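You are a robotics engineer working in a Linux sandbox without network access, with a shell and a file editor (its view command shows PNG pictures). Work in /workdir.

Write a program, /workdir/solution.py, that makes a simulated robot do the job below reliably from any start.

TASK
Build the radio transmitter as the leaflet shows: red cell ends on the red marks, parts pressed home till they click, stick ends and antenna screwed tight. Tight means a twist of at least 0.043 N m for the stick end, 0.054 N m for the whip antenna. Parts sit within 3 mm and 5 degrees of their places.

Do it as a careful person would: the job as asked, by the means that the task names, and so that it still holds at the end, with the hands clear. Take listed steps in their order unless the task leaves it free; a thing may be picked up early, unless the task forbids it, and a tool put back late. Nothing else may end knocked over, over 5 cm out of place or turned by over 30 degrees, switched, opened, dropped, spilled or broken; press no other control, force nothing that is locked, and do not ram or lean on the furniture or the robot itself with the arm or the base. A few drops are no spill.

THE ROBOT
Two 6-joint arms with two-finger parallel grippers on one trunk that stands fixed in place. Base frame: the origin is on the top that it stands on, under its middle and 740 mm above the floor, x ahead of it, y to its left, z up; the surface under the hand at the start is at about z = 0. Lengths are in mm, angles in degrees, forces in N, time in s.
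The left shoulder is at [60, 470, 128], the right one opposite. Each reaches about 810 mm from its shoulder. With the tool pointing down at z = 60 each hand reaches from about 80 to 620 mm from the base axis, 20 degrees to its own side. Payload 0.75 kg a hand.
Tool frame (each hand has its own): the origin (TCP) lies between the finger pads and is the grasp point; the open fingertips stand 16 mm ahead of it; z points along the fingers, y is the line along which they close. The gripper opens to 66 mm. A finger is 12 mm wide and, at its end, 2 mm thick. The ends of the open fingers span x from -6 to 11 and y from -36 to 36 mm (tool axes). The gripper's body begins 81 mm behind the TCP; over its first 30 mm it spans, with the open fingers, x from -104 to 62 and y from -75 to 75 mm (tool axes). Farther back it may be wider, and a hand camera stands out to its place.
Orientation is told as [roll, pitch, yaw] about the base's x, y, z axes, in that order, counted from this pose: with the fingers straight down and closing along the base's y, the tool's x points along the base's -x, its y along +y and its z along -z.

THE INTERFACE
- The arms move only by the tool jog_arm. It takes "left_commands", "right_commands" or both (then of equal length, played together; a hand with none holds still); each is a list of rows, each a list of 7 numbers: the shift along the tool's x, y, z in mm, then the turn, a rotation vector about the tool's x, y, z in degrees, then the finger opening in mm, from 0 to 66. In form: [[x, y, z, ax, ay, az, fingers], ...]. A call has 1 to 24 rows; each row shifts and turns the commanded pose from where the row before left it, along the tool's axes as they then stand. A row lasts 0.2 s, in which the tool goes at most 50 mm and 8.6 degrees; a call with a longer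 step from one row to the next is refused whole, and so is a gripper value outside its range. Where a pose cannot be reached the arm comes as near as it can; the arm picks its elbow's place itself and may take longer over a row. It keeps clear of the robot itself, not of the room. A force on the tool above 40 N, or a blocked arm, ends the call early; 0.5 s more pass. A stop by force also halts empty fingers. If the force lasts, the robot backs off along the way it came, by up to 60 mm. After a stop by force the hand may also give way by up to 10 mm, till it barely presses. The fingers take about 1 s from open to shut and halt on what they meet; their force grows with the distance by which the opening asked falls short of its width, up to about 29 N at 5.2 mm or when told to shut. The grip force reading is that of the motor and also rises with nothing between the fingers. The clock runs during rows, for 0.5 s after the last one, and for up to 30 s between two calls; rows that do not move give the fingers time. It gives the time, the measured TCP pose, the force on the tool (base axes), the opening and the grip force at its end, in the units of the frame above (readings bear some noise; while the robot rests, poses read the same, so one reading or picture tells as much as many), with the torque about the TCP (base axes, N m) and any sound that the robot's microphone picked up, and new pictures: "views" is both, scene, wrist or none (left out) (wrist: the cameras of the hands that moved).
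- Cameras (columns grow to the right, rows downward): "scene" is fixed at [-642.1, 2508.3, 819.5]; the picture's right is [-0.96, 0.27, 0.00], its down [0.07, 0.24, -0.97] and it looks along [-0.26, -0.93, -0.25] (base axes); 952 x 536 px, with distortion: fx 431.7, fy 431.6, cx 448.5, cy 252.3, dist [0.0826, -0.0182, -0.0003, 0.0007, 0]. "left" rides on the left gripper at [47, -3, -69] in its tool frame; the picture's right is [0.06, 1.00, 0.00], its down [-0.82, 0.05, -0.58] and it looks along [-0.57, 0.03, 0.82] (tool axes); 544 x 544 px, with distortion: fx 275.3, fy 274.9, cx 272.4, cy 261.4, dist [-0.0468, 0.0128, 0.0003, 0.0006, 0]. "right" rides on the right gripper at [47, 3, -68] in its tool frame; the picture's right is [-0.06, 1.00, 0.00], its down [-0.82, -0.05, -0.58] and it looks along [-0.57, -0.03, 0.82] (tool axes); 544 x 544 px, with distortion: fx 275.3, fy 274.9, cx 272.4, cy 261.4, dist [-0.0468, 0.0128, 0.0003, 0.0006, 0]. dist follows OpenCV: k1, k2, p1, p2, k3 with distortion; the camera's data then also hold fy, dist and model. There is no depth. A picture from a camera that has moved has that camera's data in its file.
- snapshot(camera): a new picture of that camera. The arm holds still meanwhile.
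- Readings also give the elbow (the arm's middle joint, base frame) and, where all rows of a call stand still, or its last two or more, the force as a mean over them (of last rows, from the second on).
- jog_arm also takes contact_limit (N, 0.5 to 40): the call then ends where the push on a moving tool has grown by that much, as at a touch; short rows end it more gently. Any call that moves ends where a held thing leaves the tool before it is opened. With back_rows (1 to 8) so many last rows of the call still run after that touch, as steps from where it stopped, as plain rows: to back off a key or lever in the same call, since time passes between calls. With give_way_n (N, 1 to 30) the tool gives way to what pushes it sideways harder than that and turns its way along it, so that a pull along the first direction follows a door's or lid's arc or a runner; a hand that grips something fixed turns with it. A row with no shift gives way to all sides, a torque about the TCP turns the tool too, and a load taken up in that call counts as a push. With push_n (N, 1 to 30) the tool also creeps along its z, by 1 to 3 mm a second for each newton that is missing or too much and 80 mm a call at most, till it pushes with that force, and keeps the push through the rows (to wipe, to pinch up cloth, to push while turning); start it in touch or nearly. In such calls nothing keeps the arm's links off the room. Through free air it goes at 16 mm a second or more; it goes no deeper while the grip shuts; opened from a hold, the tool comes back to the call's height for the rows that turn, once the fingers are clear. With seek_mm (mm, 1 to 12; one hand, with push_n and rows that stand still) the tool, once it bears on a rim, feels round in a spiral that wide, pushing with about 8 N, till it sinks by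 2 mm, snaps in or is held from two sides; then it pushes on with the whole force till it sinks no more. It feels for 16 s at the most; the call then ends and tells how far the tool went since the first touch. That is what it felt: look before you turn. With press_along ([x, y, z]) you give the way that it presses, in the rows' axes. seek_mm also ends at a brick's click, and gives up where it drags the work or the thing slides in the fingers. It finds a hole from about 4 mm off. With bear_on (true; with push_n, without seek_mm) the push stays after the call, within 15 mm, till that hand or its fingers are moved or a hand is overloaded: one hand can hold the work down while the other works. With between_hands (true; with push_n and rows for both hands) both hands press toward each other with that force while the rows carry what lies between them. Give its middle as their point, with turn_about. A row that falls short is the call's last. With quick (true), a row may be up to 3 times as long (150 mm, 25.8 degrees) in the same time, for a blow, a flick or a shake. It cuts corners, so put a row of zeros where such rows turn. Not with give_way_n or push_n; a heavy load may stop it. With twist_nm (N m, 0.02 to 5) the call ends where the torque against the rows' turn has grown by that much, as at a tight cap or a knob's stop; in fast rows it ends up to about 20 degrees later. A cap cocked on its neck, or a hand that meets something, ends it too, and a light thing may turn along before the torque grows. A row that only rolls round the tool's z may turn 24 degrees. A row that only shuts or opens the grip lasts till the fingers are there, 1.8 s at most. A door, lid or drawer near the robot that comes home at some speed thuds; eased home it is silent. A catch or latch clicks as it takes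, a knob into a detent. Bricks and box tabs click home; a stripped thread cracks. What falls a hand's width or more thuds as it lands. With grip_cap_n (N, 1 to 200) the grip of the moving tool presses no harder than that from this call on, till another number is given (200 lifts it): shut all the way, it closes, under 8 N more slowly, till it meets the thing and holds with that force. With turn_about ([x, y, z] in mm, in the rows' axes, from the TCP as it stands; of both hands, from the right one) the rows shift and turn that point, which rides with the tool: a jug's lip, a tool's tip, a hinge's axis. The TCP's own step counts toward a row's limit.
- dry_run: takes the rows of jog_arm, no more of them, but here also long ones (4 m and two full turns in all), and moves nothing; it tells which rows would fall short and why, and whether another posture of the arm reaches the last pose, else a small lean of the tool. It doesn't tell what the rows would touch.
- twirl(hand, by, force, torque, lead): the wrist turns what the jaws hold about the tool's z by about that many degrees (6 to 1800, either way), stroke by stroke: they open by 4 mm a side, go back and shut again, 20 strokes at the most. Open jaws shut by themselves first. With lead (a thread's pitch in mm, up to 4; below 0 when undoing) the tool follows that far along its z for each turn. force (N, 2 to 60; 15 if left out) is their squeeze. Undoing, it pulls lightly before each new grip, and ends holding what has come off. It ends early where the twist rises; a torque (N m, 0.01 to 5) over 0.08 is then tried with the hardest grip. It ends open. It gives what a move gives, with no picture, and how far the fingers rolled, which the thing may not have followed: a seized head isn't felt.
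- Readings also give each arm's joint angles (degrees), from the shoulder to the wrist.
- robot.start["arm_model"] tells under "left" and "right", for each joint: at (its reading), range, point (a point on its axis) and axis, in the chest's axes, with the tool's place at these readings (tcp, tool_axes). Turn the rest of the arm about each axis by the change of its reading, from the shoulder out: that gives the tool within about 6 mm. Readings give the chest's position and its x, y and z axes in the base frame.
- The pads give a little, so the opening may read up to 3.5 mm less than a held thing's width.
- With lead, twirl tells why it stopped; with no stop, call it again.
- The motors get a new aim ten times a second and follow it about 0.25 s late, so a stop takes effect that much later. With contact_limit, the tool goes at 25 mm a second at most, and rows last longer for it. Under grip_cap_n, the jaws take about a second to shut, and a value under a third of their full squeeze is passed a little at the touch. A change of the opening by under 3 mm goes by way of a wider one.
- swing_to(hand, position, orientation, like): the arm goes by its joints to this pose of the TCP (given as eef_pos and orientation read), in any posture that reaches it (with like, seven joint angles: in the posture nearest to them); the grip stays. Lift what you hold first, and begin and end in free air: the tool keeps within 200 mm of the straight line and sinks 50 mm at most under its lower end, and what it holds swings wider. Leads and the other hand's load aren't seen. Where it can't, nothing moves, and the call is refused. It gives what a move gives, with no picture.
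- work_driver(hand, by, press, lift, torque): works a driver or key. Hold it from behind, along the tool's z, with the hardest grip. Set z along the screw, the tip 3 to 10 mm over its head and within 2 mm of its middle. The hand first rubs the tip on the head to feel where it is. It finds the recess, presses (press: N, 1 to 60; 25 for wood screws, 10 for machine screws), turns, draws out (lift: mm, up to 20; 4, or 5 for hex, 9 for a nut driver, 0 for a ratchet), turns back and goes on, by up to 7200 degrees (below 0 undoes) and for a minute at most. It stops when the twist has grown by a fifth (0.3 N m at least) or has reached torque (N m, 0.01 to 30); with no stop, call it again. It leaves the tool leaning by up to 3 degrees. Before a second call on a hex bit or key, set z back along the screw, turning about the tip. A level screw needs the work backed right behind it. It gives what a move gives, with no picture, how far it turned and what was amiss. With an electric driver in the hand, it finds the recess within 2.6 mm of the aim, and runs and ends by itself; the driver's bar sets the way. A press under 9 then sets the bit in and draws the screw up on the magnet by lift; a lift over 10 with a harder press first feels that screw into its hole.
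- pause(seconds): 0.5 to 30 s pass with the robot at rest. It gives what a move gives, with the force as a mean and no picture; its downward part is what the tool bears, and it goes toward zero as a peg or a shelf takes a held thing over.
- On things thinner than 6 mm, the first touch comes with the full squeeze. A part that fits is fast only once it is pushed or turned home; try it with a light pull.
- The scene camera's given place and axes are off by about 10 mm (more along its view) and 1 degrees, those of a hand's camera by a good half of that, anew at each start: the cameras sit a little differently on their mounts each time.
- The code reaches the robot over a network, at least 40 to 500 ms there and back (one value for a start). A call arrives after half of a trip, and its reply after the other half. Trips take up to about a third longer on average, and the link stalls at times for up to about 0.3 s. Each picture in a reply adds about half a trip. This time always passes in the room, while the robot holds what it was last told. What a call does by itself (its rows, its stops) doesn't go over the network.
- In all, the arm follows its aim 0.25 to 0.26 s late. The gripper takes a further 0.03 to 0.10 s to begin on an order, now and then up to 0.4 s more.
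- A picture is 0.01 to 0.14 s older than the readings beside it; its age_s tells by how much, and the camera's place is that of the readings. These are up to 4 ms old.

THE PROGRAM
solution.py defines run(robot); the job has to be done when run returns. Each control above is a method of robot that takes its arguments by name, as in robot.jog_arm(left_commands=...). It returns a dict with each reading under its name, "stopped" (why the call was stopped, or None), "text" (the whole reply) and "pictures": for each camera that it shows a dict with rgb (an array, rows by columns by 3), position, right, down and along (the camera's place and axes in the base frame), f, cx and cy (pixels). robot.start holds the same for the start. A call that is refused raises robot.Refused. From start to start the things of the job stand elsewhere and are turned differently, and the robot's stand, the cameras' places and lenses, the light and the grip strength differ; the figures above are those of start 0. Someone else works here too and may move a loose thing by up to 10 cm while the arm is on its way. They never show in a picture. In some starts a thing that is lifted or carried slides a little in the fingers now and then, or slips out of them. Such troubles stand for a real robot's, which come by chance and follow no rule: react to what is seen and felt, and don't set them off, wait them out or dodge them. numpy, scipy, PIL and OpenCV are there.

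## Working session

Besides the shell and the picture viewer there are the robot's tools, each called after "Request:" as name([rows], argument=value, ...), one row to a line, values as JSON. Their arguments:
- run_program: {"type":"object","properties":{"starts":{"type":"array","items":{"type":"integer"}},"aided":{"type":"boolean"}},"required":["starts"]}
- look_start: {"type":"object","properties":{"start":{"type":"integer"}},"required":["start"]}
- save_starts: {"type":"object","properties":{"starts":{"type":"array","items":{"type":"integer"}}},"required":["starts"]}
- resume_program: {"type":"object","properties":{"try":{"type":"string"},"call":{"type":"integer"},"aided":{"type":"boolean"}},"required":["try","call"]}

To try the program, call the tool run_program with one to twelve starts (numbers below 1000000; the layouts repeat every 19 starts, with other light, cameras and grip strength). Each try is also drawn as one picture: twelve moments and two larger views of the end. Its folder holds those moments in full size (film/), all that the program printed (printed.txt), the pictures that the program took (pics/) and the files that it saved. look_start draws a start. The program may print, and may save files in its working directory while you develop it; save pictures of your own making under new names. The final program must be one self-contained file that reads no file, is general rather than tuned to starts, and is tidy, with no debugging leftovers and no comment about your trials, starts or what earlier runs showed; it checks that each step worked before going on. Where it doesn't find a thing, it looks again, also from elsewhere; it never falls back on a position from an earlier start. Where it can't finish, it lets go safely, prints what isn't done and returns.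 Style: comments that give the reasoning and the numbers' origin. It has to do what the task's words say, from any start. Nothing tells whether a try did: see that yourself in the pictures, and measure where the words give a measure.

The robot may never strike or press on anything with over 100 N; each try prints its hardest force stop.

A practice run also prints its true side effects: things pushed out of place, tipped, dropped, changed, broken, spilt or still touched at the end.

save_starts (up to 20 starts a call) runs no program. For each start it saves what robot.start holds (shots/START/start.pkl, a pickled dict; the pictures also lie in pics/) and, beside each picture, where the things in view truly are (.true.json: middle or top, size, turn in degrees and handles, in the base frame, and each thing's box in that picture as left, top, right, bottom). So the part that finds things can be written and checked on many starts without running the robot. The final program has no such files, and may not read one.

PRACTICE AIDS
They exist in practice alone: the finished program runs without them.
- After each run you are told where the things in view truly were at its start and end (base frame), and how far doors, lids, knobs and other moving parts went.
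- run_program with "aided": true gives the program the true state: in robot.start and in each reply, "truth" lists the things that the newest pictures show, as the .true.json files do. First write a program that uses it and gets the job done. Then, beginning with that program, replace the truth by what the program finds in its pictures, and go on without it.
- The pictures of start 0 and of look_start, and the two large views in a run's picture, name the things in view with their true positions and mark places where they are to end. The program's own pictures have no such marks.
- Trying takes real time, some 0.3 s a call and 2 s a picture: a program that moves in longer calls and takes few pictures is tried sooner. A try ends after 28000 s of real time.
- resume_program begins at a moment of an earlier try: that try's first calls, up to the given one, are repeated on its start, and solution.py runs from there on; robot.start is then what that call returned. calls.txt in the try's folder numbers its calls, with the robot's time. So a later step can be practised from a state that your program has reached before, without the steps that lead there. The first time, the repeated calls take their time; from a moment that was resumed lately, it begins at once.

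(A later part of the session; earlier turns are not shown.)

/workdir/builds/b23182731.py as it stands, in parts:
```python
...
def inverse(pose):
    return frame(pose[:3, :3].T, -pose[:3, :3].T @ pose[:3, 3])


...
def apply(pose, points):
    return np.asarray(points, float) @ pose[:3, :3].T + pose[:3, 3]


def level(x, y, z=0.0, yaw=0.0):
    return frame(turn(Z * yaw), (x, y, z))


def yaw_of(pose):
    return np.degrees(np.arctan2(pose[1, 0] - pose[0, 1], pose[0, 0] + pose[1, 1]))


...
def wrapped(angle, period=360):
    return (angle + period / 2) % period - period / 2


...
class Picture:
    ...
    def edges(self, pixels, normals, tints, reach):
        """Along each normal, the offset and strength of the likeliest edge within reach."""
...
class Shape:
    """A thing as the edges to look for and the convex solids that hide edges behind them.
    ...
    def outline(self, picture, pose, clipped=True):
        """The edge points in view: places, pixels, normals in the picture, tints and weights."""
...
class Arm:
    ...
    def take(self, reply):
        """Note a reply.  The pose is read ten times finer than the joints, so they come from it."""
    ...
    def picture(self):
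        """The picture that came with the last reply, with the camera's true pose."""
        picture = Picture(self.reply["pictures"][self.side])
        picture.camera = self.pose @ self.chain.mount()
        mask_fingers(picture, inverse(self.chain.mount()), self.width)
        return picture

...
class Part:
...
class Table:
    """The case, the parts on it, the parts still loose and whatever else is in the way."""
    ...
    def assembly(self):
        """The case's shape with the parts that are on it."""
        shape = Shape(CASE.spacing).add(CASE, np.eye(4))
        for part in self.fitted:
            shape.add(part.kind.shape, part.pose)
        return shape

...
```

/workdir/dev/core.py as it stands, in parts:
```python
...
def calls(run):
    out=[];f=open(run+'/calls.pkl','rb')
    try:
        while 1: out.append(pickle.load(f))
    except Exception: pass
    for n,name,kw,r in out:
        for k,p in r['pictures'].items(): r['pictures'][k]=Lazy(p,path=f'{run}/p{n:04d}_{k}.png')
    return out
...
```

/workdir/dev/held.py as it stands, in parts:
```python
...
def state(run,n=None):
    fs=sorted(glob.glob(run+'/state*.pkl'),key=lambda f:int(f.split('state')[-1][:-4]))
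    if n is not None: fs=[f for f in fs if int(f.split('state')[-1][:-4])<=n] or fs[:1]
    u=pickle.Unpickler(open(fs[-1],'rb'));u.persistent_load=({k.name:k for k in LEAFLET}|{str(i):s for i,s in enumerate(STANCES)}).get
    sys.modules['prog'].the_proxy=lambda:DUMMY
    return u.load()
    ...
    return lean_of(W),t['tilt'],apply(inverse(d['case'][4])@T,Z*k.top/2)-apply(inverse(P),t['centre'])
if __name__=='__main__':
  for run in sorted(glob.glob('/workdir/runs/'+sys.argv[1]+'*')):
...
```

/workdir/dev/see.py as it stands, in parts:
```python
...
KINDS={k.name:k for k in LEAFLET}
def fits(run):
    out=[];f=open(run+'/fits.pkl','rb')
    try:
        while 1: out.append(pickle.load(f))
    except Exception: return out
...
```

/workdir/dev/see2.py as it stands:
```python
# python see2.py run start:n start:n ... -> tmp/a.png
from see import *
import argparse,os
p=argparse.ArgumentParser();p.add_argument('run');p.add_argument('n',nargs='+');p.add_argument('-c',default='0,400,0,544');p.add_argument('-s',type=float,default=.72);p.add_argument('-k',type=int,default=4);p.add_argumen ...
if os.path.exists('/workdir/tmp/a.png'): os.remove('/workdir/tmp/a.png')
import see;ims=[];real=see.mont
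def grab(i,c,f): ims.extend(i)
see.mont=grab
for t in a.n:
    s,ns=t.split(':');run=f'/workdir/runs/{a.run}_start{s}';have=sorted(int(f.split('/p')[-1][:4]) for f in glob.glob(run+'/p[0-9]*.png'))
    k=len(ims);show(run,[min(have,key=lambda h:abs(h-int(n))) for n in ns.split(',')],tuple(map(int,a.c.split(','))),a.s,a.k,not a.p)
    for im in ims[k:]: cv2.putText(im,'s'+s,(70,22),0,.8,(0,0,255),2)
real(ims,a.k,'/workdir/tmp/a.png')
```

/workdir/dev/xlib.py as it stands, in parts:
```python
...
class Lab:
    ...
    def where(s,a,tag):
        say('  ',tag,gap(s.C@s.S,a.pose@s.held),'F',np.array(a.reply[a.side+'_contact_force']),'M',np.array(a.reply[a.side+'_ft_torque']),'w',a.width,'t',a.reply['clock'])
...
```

View /workdir/tmp/a.png

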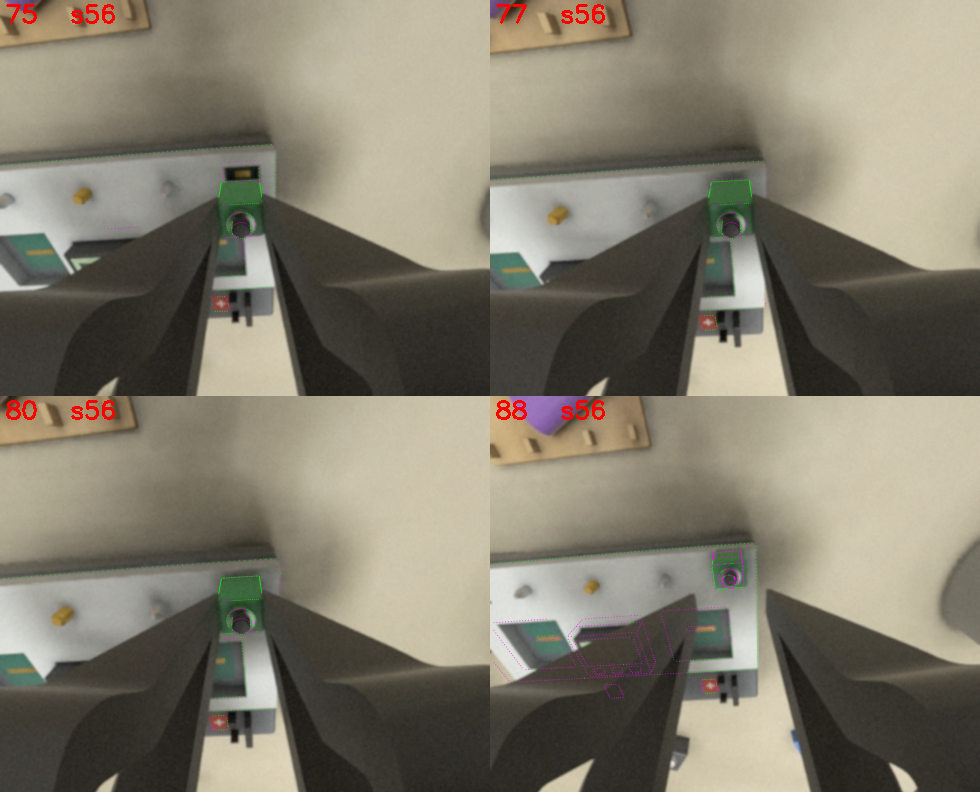

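```bash
cd /workdir/dev; for d in ../runs/022_* ../runs/024_*; do grep -h "   case" $d/log.txt | sed -E 's/\[([0-9]+) [0-9]+s\] +case/\1/; s/ +/ /g; s/\[ ?//' | awk -v d=${d##*start} '{n++; m+=$6; s+=$6*$6; if($6>1.6||$6<-1.6||$2<.5) o=o sprintf(" %s:%.1f(%.2f)",$1,$6,$2)} END{printf "%s n%d mean %.2f rms %.2f %s\n",d,n,m/n,sqrt(s/n),substr(o,1,200)}'; done; grep -B12 -A6 "TROUBLE the case" ../runs/024_start48/log.txt | sed -E 's/ +/ /g' | cut -c1-170; grep -B12 -A3 "TROUBLE the case" ../runs/024_start51/log.txt | sed -E 's/ +/ /g' | cut -c1-170
```

```text
38 n49 mean 0.21 rms 0.50 
39 n141 mean 0.32 rms 0.67  225:1.9(0.71) 226:1.7(0.71) 233:1.9(0.60) 236:2.0(0.69) 237:1.7(0.70) 243:1.7(0.73) 248:1.8(0.63) 250:1.7(0.72) 251:1.7(0.74) 262:1.6(0.63) 312:-0.3(0.39) 361:-0.1(0.46) 523:-0.1(0.39) 534:0.3(0.38) 
40 n29 mean 0.10 rms 0.69 
41 n29 mean 0.28 rms 0.73  179:1.9(0.65) 183:1.9(0.58)
42 n112 mean 0.11 rms 0.36  249:-0.0(0.36) 269:0.2(0.36) 281:-0.3(0.49) 381:-0.3(0.49) 391:-0.2(0.49) 396:-0.3(0.48) 417:-0.7(0.44) 457:0.2(0.46) 462:0.6(0.46) 467:0.2(0.45) 472:0.3(0.46) 478:0.4(0.47) 483:0.4(0.47) 489:0.4(0.4
43 n31 mean 0.30 rms 0.42 
44 n32 mean 0.21 rms 0.35 
45 n55 mean 0.40 rms 0.49 
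46 n47 mean 0.29 rms 0.59 
47 n51 mean 0.32 rms 0.43 
48 n94 mean 0.20 rms 0.71  191:1.7(0.57) 196:1.8(0.46) 202:2.0(0.63) 214:2.3(0.53) 215:2.5(0.55) 216:2.3(0.51) 221:1.9(0.48) 303:0.1(0.48) 361:-1.4(0.25)
49 n97 mean 0.17 rms 0.36  450:1.1(0.46)
50 n89 mean 0.09 rms 0.39  440:0.9(0.44)
51 n135 mean 0.21 rms 0.46  549:-0.0(0.45) 555:1.2(0.33) 560:-0.2(0.37) 566:1.4(0.30)
52 n109 mean -0.03 rms 0.39 
53 n142 mean 0.51 rms 0.70  238:1.6(0.81) 364:1.7(0.55) 381:0.2(0.46) 382:0.1(0.49) 384:0.2(0.48) 392:0.3(0.46) 480:-0.2(0.47) 554:-0.3(0.45)
54 n111 mean 0.29 rms 0.61  476:0.7(0.36) 495:0.3(0.39)
55 n111 mean 0.25 rms 0.50  465:1.1(0.45) 485:0.3(0.48)
56 n121 mean 0.18 rms 0.87  75:3.5(0.77) 76:3.9(0.84) 77:3.5(0.85) 80:3.8(0.82) 88:3.9(0.64) 124:0.6(0.44) 481:1.4(0.42)
57 n99 mean 0.24 rms 0.69  159:1.6(0.60) 188:2.1(0.73) 189:2.2(0.69) 193:1.8(0.61) 198:1.8(0.77) 209:2.2(0.61) 210:2.4(0.57) 211:2.2(0.57) 220:1.9(0.60) 449:0.7(0.47) 455:0.7(0.49) 460:0.5(0.49) 466:0.6(0.47)
64 n111 mean 0.24 rms 0.58  238:1.7(0.64) 499:0.9(0.48) 509:-0.1(0.49) 518:0.3(0.46)
65 n126 mean 0.24 rms 0.52 
[352 1415s] case 0.59 550.64 [-0.13 0.05 0.07 0.19 -0.13 -0.01]
[352 1415s] LEFT AT stick end 0.85 33.10 [-0.83 0.21 59.37 0.2 0.39 -0. ]
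[352 1415s] centre [0.46 0.26 0.53] 0.00
[354 1421s] gripped 13.20 9.10 [0.81 0.46 0.78]
[355 1440s] stroke 6 False 319.28 [ 0.32 0.95 40.61] [0.12 0.01 0.02] 
[356 1446s] case 0.60 555.95 [ 0.21 -0.17 0.11 0.19 -0.14 -0. ]
[356 1446s] LEFT AT stick end 0.90 35.06 [-0.38 0.14 58.85 0.15 0.36 -0. ]
[356 1446s] centre [0.65 0.52 0.67] 0.00
[358 1451s] gripped 12.90 9.40 [0.74 0.72 0.81]
[359 1461s] * jog_arm stopped in row 9 (right hand): the held thing left the tool; the commanded pose is now the measured one ['stopped in row 9 (right hand): the held th
[360 1463s] stroke 7 True 100.23 [ 6.23 0.6 100.71] [-0.02 0.03 0.01] 
[361 1470s] case 0.25 216.83 [ 0.41 -5.55 -1.45 0.1 -0.08 -0.54]
[361 1470s] TROUBLE the case is not where it was
[364 1483s] find case 0.87 505.70
[379 1544s] SURVEY 3 3 antenna 496,-238,0 0.81; stick end 545,-233,0 0.88; stick end 437,-423,0 0.29;
[379 1544s] STATE saved
[379 1544s] PLAN stick end [ 545.27 -233.09] right 150 0 0.47 [56. 16.] 30.00
[381 1555s] part 0.87 24.90 [-3.12 -0.26 0.03 -0. -0.01 0. ]
[384 1559s] down [0.13 0.44 0.19]
[554 2205s] stroke 0 False 319.64 [ 1.22 0.45 41.9 ] [-0.02 0.04 0.01] 
[555 2210s] case 0.33 112.19 [ 1.79 1.36 1.17 0.06 0.06 -0.04]
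[555 2210s] LEFT AT antenna 0.10 16.75 [-0.44 0.42 33.99 0.29 -0.03 -0. ]
[555 2210s] centre [2.13 1.52 1.39] 0.00
[558 2218s] gripped 10.90 11.40 [0.68 1.54 0.34]
[559 2241s] stroke 1 False 319.80 [ 1.12 2.64 41.78] [ 0.07 -0.11 0.03] 
[560 2248s] case 0.37 162.66 [ 2.16 1.6 -0.21 -0.11 -0.2 -0.63]
[560 2248s] LEFT AT antenna 0.58 82.87 [-0.41 -0.01 33.26 -0. -1.11 0. ]
[560 2248s] centre [2.8 8.02 1.44] 0.00
[564 2257s] gripped 11.20 10.90 [0.39 0.64 0.32]
[565 2274s] stroke 2 False 319.65 [ 1.21 0.18 41.35] [ 0.16 -0.11 0.01] 
[566 2281s] case 0.30 107.35 [ 2.35 1.43 1.37 0.03 -0.03 -1.15]
[566 2281s] TROUBLE the case is not where it was
[569 2295s] find case 0.78 439.35
[584 2362s] spare antenna 0.43 [391. -39.]
[584 2362s] spare antenna 0.38 [392. -10.]
```

```bash
cd /workdir/dev; python see2.py 024 51:549,555,566 48:356,361 42:462 -c 0,544,0,544 -s 0.62 -k 3; python - <<'E'
from see import *
for s,a,b in ((51,545,567),(48,350,363)):
  C={c[0]:c for c in calls(f'/workdir/runs/024_start{s}')}
  for n in range(a,b):
    r=C[n][3];print(n,C[n][1][:3],r['right_eef_pos'],r['right_width'],r['right_contact_force'],[(t['name'][-4:],*t['centre'],t['yaw']) for t in r.get('truth') or [] if 'case' in t['name'] or ('antenna' if s==51 else 'stick end')==t['name'].replace('whip ','') and t['centre'][2]>50])
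E
```

```text
545 jog [376.3, 2.8, 156.8] 22.8 [4.3, 8.6, 2.7] [('case', 324.0, -7.0, 20.0, -91.0), ('enna', 377.0, -8.0, 75.0, -62.0)]
546 jog [373.6, -4.2, 151.0] 22.8 [-3.3, -4.8, -1.3] [('case', 324.0, -7.0, 20.0, -91.0), ('enna', 377.0, -8.0, 75.0, -62.0)]
547 jog [376.3, -0.0, 150.9] 22.8 [-6.0, -6.6, -3.1] [('case', 324.0, -7.0, 20.0, -91.0), ('enna', 377.0, -8.0, 75.0, -62.0)]
548 jog [377.3, 3.8, 76.8] 22.8 [0.2, 1.9, 1.1] [('case', 324.0, -7.0, 20.0, -91.0), ('enna', 377.0, -8.0, 75.0, -62.0)]
549 jog [376.8, 3.3, 73.0] 22.8 [1.8, 1.7, 1.5] [('case', 324.0, -7.0, 20.0, -91.0), ('enna', 377.0, -8.0, 75.0, -62.0)]
550 jog [376.2, 2.5, 68.9] 22.8 [4.4, 6.7, 0.0] [('case', 324.0, -7.0, 20.0, -91.0), ('enna', 377.0, -8.0, 75.0, -62.0)]
551 jog [375.2, 1.6, 69.6] 22.8 [3.6, 4.2, -0.7] [('case', 324.0, -7.0, 20.0, -91.0), ('enna', 377.0, -8.0, 75.0, -62.0)]
552 jog [374.9, 0.3, 71.5] 11.2 [-2.4, -2.6, -0.5] [('case', 324.0, -7.0, 20.0, -92.0), ('enna', 377.0, -9.0, 77.0, -62.0)]
553 jog [375.2, 0.4, 70.9] 11.2 [1.3, 1.1, 0.7] [('case', 324.0, -7.0, 20.0, -92.0), ('enna', 377.0, -8.0, 76.0, -62.0)]
554 jog [375.0, -0.2, 69.9] 11.2 [3.6, 4.4, 1.4] [('case', 324.0, -7.0, 20.0, -92.0), ('enna', 377.0, -9.0, 75.0, -20.0)]
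555 jog [374.6, -1.7, 69.2] 23.1 [-1.1, -1.2, -0.8] [('case', 324.0, -7.0, 20.0, -92.0), ('enna', 377.0, -9.0, 75.0, -20.0)]
556 jog [377.1, -1.7, 69.8] 23.1 [1.3, 1.3, -1.6] [('case', 324.0, -7.0, 20.0, -92.0), ('enna', 377.0, -9.0, 75.0, -20.0)]
557 jog [376.9, -0.6, 72.6] 10.9 [-0.1, 0.4, -0.2] [('case', 324.0, -8.0, 20.0, -92.0), ('enna', 377.0, -10.0, 75.0, -20.0)]
558 jog [377.0, -0.8, 72.4] 10.9 [3.9, 6.2, 5.3] [('case', 324.0, -8.0, 20.0, -92.0), ('enna', 377.0, -11.0, 75.0, -20.0)]
559 jog [376.1, -2.0, 73.5] 10.9 [-5.9, -6.5, -0.3] [('case', 325.0, -10.0, 21.0, -93.0), ('enna', 377.0, -13.0, 76.0, 23.0)]
560 jog [376.6, -1.1, 76.5] 23.1 [1.6, 2.0, 1.1] [('case', 326.0, -10.0, 20.0, -93.0), ('enna', 379.0, -13.0, 74.0, 23.0)]
561 jog [377.0, -1.7, 70.5] 23.1 [0.9, 1.6, 1.8] [('case', 326.0, -10.0, 20.0, -93.0), ('enna', 379.0, -13.0, 74.0, 23.0)]
562 jog [378.5, -3.0, 70.1] 23.1 [-0.7, -0.8, 1.2] [('case', 326.0, -10.0, 20.0, -93.0), ('enna', 379.0, -13.0, 74.0, 23.0)]
563 jog [378.3, -3.1, 68.9] 11.2 [2.3, 3.9, 8.7] [('case', 326.0, -10.0, 20.0, -93.0), ('enna', 379.0, -13.0, 74.0, 23.0)]
564 jog [378.2, -3.2, 69.0] 11.2 [0.2, -0.3, -0.5] [('case', 326.0, -10.0, 20.0, -93.0), ('enna', 379.0, -13.0, 74.0, 23.0)]
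565 jog [378.0, -4.8, 68.5] 11.2 [-1.6, -5.0, -5.0] [('case', 327.0, -11.0, 20.0, -94.0), ('enna', 380.0, -15.0, 74.0, 67.0)]
566 jog [377.8, -5.0, 68.4] 23.1 [-1.3, -2.2, -1.3] [('case', 327.0, -11.0, 20.0, -94.0), ('enna', 380.0, -15.0, 74.0, 67.0)]
350 jog [358.0, -39.0, 79.7] 13.2 [2.5, 2.3, 3.0] [('case', 348.0, 21.0, 20.0, -93.0), (' end', 356.0, -35.0, 67.0, 89.0)]
351 jog [357.4, -40.1, 78.9] 12.9 [-1.9, -2.8, -0.5] [('case', 348.0, 21.0, 20.0, -93.0), (' end', 355.0, -36.0, 67.0, 134.0)]
352 jog [357.8, -38.9, 79.4] 24.1 [-0.5, -1.2, -0.6] [('case', 348.0, 21.0, 20.0, -93.0), (' end', 355.0, -36.0, 67.0, 134.0)]
353 jog [358.1, -39.0, 79.5] 13.2 [-1.2, -1.1, 0.8] [('case', 348.0, 21.0, 20.0, -93.0), (' end', 355.0, -36.0, 67.0, 134.0)]
354 jog [358.4, -38.9, 79.6] 13.2 [1.2, 1.3, -0.8] [('case', 348.0, 21.0, 20.0, -93.0), (' end', 355.0, -36.0, 67.0, 134.0)]
355 jog [357.5, -39.1, 78.2] 12.9 [-2.4, -2.3, 0.3] [('case', 348.0, 21.0, 20.0, -93.0), (' end', 355.0, -36.0, 66.0, -134.0)]
356 jog [357.6, -38.9, 79.2] 23.8 [-0.1, 0.4, 0.2] [('case', 348.0, 21.0, 20.0, -93.0), (' end', 355.0, -36.0, 66.0, -134.0)]
357 jog [357.9, -38.9, 79.2] 12.9 [-2.0, -2.8, -1.0] [('case', 348.0, 21.0, 20.0, -93.0), (' end', 355.0, -36.0, 66.0, -134.0)]
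358 jog [357.9, -38.9, 79.4] 12.9 [-1.2, -1.3, -0.6] [('case', 348.0, 21.0, 20.0, -93.0), (' end', 355.0, -36.0, 66.0, -134.0)]
359 jog [361.9, -43.5, 78.1] 0.0 [-0.8, -1.1, -0.5] [('case', 347.0, 27.0, 20.0, -93.0), (' end', 354.0, -28.0, 67.0, -134.0)]
360 swi [362.0, -43.6, 78.1] 0.0 [0.8, 0.3, -0.8] [('case', 347.0, 27.0, 20.0, -93.0), (' end', 354.0, -28.0, 67.0, -134.0)]
361 jog [360.5, -40.3, 78.3] 24.1 [1.5, 3.5, -1.5] [('case', 344.0, 22.0, 20.0, -96.0), (' end', 348.0, -36.0, 67.0, -137.0)]
362 jog [291.5, -285.3, 177.7] 24.1 [2.7, 2.9, -0.5] [('case', 344.0, 22.0, 20.0, -96.0), (' end', 348.0, -35.0, 66.0, -137.0)]Traceback (most recent call last):
  File "/workdir/dev/see2.py", line 11, in <module>
    k=len(ims);show(run,[min(have,key=lambda h:abs(h-int(n))) for n in ns.split(',')],tuple(map(int,a.c.split(','))),a.s,a.k,not a.p)
                         ~~~^^^^^^^^^^^^^^^^^^^^^^^^^^^^^^^^^
ValueError: min() iterable argument is empty
```

View /workdir/tmp/a.png

```text
The path /workdir/tmp/a.png does not exist. Please provide a valid path.
```

```bash
cd /workdir/dev; python see2.py 024 51:549,555,566 48:215,356 57:210 -c 0,544,0,544 -s 0.66 -k 3
```

```text
(no output)
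```

View /workdir/tmp/a.png

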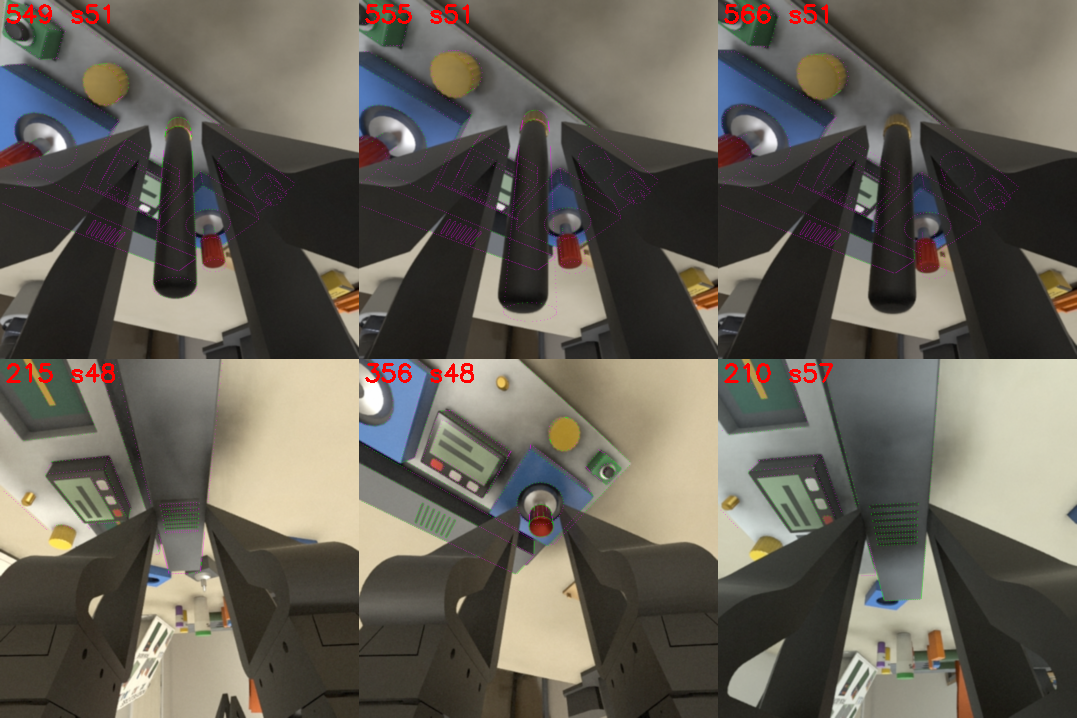

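```bash
cd /workdir/dev; cat > scr.py <<'E'
from see import *
for run in sorted(sum((glob.glob('/workdir/runs/'+r+'*') for r in sys.argv[1:]),[])):
    C=calls(run);o=[];last=None;cap=0;seq=[]
    for i,(n,name,kw,r) in enumerate(C):
        if 'grip_cap_n' in kw: cap=kw['grip_cap_n']
        if 'twist_nm' not in kw: continue
        side='left' if 'left_commands' in kw else 'right';p=C[i-1][3]
        def part(r): return min((t for t in r['truth'] if t['name'] in('stick end','whip antenna')),key=lambda t:np.hypot(*(np.array(t['centre'][:2])-r[side+'_eef_pos'][:2])),default=None)
        def case(r): return ([t for t in r['truth'] if 'case' in t['name']]+[None])[0]
        a,b,ca,cb=part(p),part(r),case(p),case(r);roll=abs(r[side+'_joint angles'][6]-p[side+'_joint angles'][6])
        if a is None or ca is None: continue
        turn_=(a['yaw']-ca['yaw']-b['yaw']+cb['yaw']+20)%360-20
        if last is None or n-last>9: seq=[run[-2:]+side[0]+' '+a['name'][:5]];o.append(seq)
        last=n;mv=np.hypot(*(np.array(ca['centre'][:2])-cb['centre'][:2]))
        seq.append(('F' if cap>15 else '')+('%d/%d'%(turn_,roll) if abs(turn_-roll)>9 or r['stopped'] or cap>15 else '.')+('!' if r['stopped'] else '')+('(%.2f)'%abs(r[side+'_ft_torque'][2]) if r['stopped'] or abs(turn_-roll)>9 else '')+('m%d'%mv if mv>2.5 else '')+('r%d'%(cb['yaw']-ca['yaw']) if abs(wrapped(cb['yaw']-ca['yaw']))>1 else ''))
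    for s in o: print(' '.join(s))
E
python scr.py 022 024
```

```text
39r stick . . . . . . 243/255!(0.01) F2/18!(0.07)
39l stick . . . . . . 226/248!(0.04) F4/12!(0.01)
39r whip  . . . . . . . 176/202!(0.05) F15/21!(0.09)
42l stick . . . . 312/322(0.01)m2 . 303/322(0.06) 1/17!(0.02) F5/6!(0.01)
42l stick . . . . . . 243/268!(0.07)m3 F1/4!(0.05)
42l whip  . . . . . 26/32!(0.04) F8/23!(0.07)
48r stick . 310/319(0.01) . . . . 268/319(0.02) 0/100!(0.00)m6
48r stick 2/320!(0.03)m4 F2/20!(0.06)
49r stick . . . . . . 261/282!(0.00) F2/2!(0.02)
49l stick . . . . . . 246/319(0.06) -1/6!(0.04) F8/8!(0.00)
49l whip  331/319(0.03) . 332/319(0.03) 331/318(0.05) 121/121!(0.11) F7/7!(0.06)
50l stick . . . . . . 239/253!(0.03) F3/18!(0.01)
50l stick . . . . . . 240/268!(0.06) F5/6!(0.01)
50l whip  . . . . 148/159!(0.06) F11/12!(0.04)
51r stick . . . . . . 260/318(0.02) 6/317(0.06)m5r-2 F1/9!(0.01)
51l stick . . . . . . 240/316!(0.02) F4/4!(0.04)
51r whip  . . .
52l stick . . . . . . 242/324(0.04) 1/8!(0.04) F7/8!(0.00)
52l stick . . . . . . 216/323(0.03) 1/8!(0.06) F1/3!(0.01)
52l whip  . . . . 134/138!(0.07) F8/63(0.07) 0/323(0.03) 0/4!(0.08) F0/24!(0.01)
53r stick . . . . . . 244/272!(0.06) F8/8!(0.01)
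53l stick . . . . . . 241/320(0.07) 1/71!(0.02) F7/27!(0.05)
53r whip  . . . . 212/216!(0.07) F6/7!(0.07)
54r stick . . . . . . 231/263!(0.01) F4/4!(0.05)
54l stick . . . . . . 233/244!(0.05) F4/8!(0.02)
54r whip  . . . . 151/149!(0.08) F4/5!(0.09)
55r stick . . . . . . 244/280!(0.04) F7/6!(0.03)
55l stick . . . . . . 234/267!(0.04) F6/5!(0.04)
55r whip  . . . . 154/162!(0.03) F5/5!(0.13)
56r stick . . . . . . 241/319(0.05) -1/41!(0.03) F6/6!(0.01)
56r stick . . . . . . 236/293!(0.04) F5/15!(0.01)
56r whip  . . . . 212/232!(0.04) F6/6!(0.10)
57l stick . . . . . . 257/293!(0.03) F2/8!(0.03)
57r stick . . . . . . 240/276!(0.08) F5/4!(0.03)
57l whip  . . . . 228/234!(0.05) F3/5!(0.07)
64l stick . . . . . . . 7/35!(0.02) F4/22!(0.01)
64l stick . . . . . . 238/319(0.01) 0/122!(0.06) F2/19!(0.04)
64l whip  . . . . 190/200!(0.07) F4/3!(0.09)
65r stick . . . . . . 232/245!(0.03) F1/5!(0.02)
65l stick . . . . . . 225/224!(0.04) F3/3!(0.00)
65l whip  . . . . 138/146!(0.09) F13/15!(0.14)
```

```bash
cd /workdir/dev; grep -l -i "crack" ../runs/02*/log.txt; cat > cs.py <<'E'
# benchmark of the close case fit.  Each sample: picture, fitted parts, hider, estimate before, truth
from held import *
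from multiprocessing import Pool
def samples(run):
    C={c[0]:c for c in calls(run)};F=fits(run);arms={a.side:a for a in state(run,0).arms};prev=None
    for i,f in enumerate(F):
        if f[1]!='case': continue
        r=C[f[0]][3];arm=arms[[k for k in r['pictures'] if k!='scene'][0]];other=[g for g in F[max(i-2,0):i+2] if g[0]==f[0] and g[1] in('held','left')]
        ct=[t for t in r['truth'] if 'case' in t['name']]
        if other and ct: yield dict(run=run[-2:],n=f[0],reply=r,arm=arm,fitted=[Part(KINDS[k],P) for k,P in f[3]],fit=f[4],tag=other[0][1],kind=KINDS[other[0][3]],part=other[0][4],true=level(*ct[0]['centre'][:2],0,ct[0]['yaw'])@level(0,-6))
def setup(d):
    arm=d['arm'];arm.take(d['reply']);pic=arm.picture();t=Table();t.fitted=d['fitted'];W=pic.camera@d['fit'];t.case=level(*W[:2,3],0,yaw_of(W));return pic,t
def groups(run):
    out={}
    for d in list(samples(run))[::3]:
        pic,t=setup(d);hid=t.assembly().add(d['kind'].shape,inverse(d['fit'])@d['part'],edges=False)
        for name,sh,P in [('case',CASE,np.eye(4))]+[(p.kind.name,p.kind.shape,p.pose) for p in t.fitted]:
            s=Shape(2.).add(sh,P);s.solids=hid.solids;p,uv,n,ti,w=s.outline(pic,d['fit'])
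            if len(p)<3: continue
            off,st=pic.edges(uv,n,ti,2);good=(abs(off)<1)&(st>.0875);q=apply(inverse(P),p)
            if name=='case': key=np.where(abs(q[:,1]-73)<.1,'front',np.where(abs(q[:,1]+16)<.1,'back',np.where(abs(abs(q[:,0])-94)<.1,'side',np.where(q[:,2]>29,'pocket',np.where(q[:,1]<-20,'red','gold')))))
            else: key=np.where(q[:,2]<.1,'foot',np.where(q[:,2]<KINDS[name].size[2]-1.5,'flank','top'))
            for k in set(key): m=key==k;out.setdefault((name,k),[]).append((w[m].sum(),(w*good)[m].sum(),(w*good*off)[m].sum()))
    return out
if __name__=='__main__':
    R={}
    for o in Pool(2).map(groups,sorted(glob.glob('/workdir/runs/024*'))):
        for k,v in o.items(): R.setdefault(k,[]).extend(v)
    for k in sorted(R): a=np.array(R[k]);print(*k,'n',len(a),'weight %.0f support %.2f offset %.2f'%(a[:,0].mean(),a[:,1].sum()/a[:,0].sum(),a[:,2].sum()/a[:,1].sum()))
E
OMP_NUM_THREADS=1 python cs.py
```

```text
bezel flank n 249 weight 6 support 0.54 offset -0.36
bezel foot n 252 weight 20 support 0.44 offset -0.14
bezel top n 296 weight 67 support 0.74 offset -0.11
button flank n 369 weight 7 support 0.29 offset 0.10
button foot n 211 weight 5 support 0.01 offset 0.64
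button top n 357 weight 32 support 0.54 offset -0.09
case back n 436 weight 39 support 0.95 offset 0.11
case front n 397 weight 36 support 0.76 offset 0.07
case gold n 214 weight 20 support 0.95 offset 0.17
case pocket n 450 weight 63 support 0.69 offset -0.26
case red n 78 weight 24 support 0.93 offset 0.13
case side n 416 weight 29 support 0.77 offset 0.04
cell flank n 20 weight 31 support 0.31 offset 0.07
cell top n 20 weight 8 support 0.52 offset 0.27
cover flank n 156 weight 14 support 0.71 offset 0.25
cover foot n 217 weight 55 support 0.61 offset 0.02
cover top n 244 weight 133 support 0.81 offset 0.06
gimbal flank n 56 weight 6 support 0.68 offset 0.03
gimbal foot n 1 weight 10 support 0.00 offset nan
gimbal top n 239 weight 15 support 0.71 offset 0.04
screen flank n 280 weight 6 support 0.47 offset 0.17
screen foot n 86 weight 15 support 0.30 offset -0.17
screen top n 380 weight 96 support 0.66 offset -0.12
stick end flank n 64 weight 7 support 0.80 offset -0.01
stick end foot n 66 weight 7 support 0.18 offset -0.37
stick end top n 54 weight 8 support 0.14 offset -0.08
wheel flank n 372 weight 6 support 0.82 offset -0.32
wheel foot n 367 weight 7 support 0.58 offset 0.43
wheel top n 359 weight 14 support 0.72 offset -0.19/workdir/dev/cs.py:29: RuntimeWarning: invalid value encountered in scalar divide
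  for k in sorted(R): a=np.array(R[k]);print(*k,'n',len(a),'weight %.0f support %.2f offset %.2f'%(a[:,0].mean(),a[:,1].sum()/a[:,0].sum(),a[:,2].sum()/a[:,1].sum()))
```

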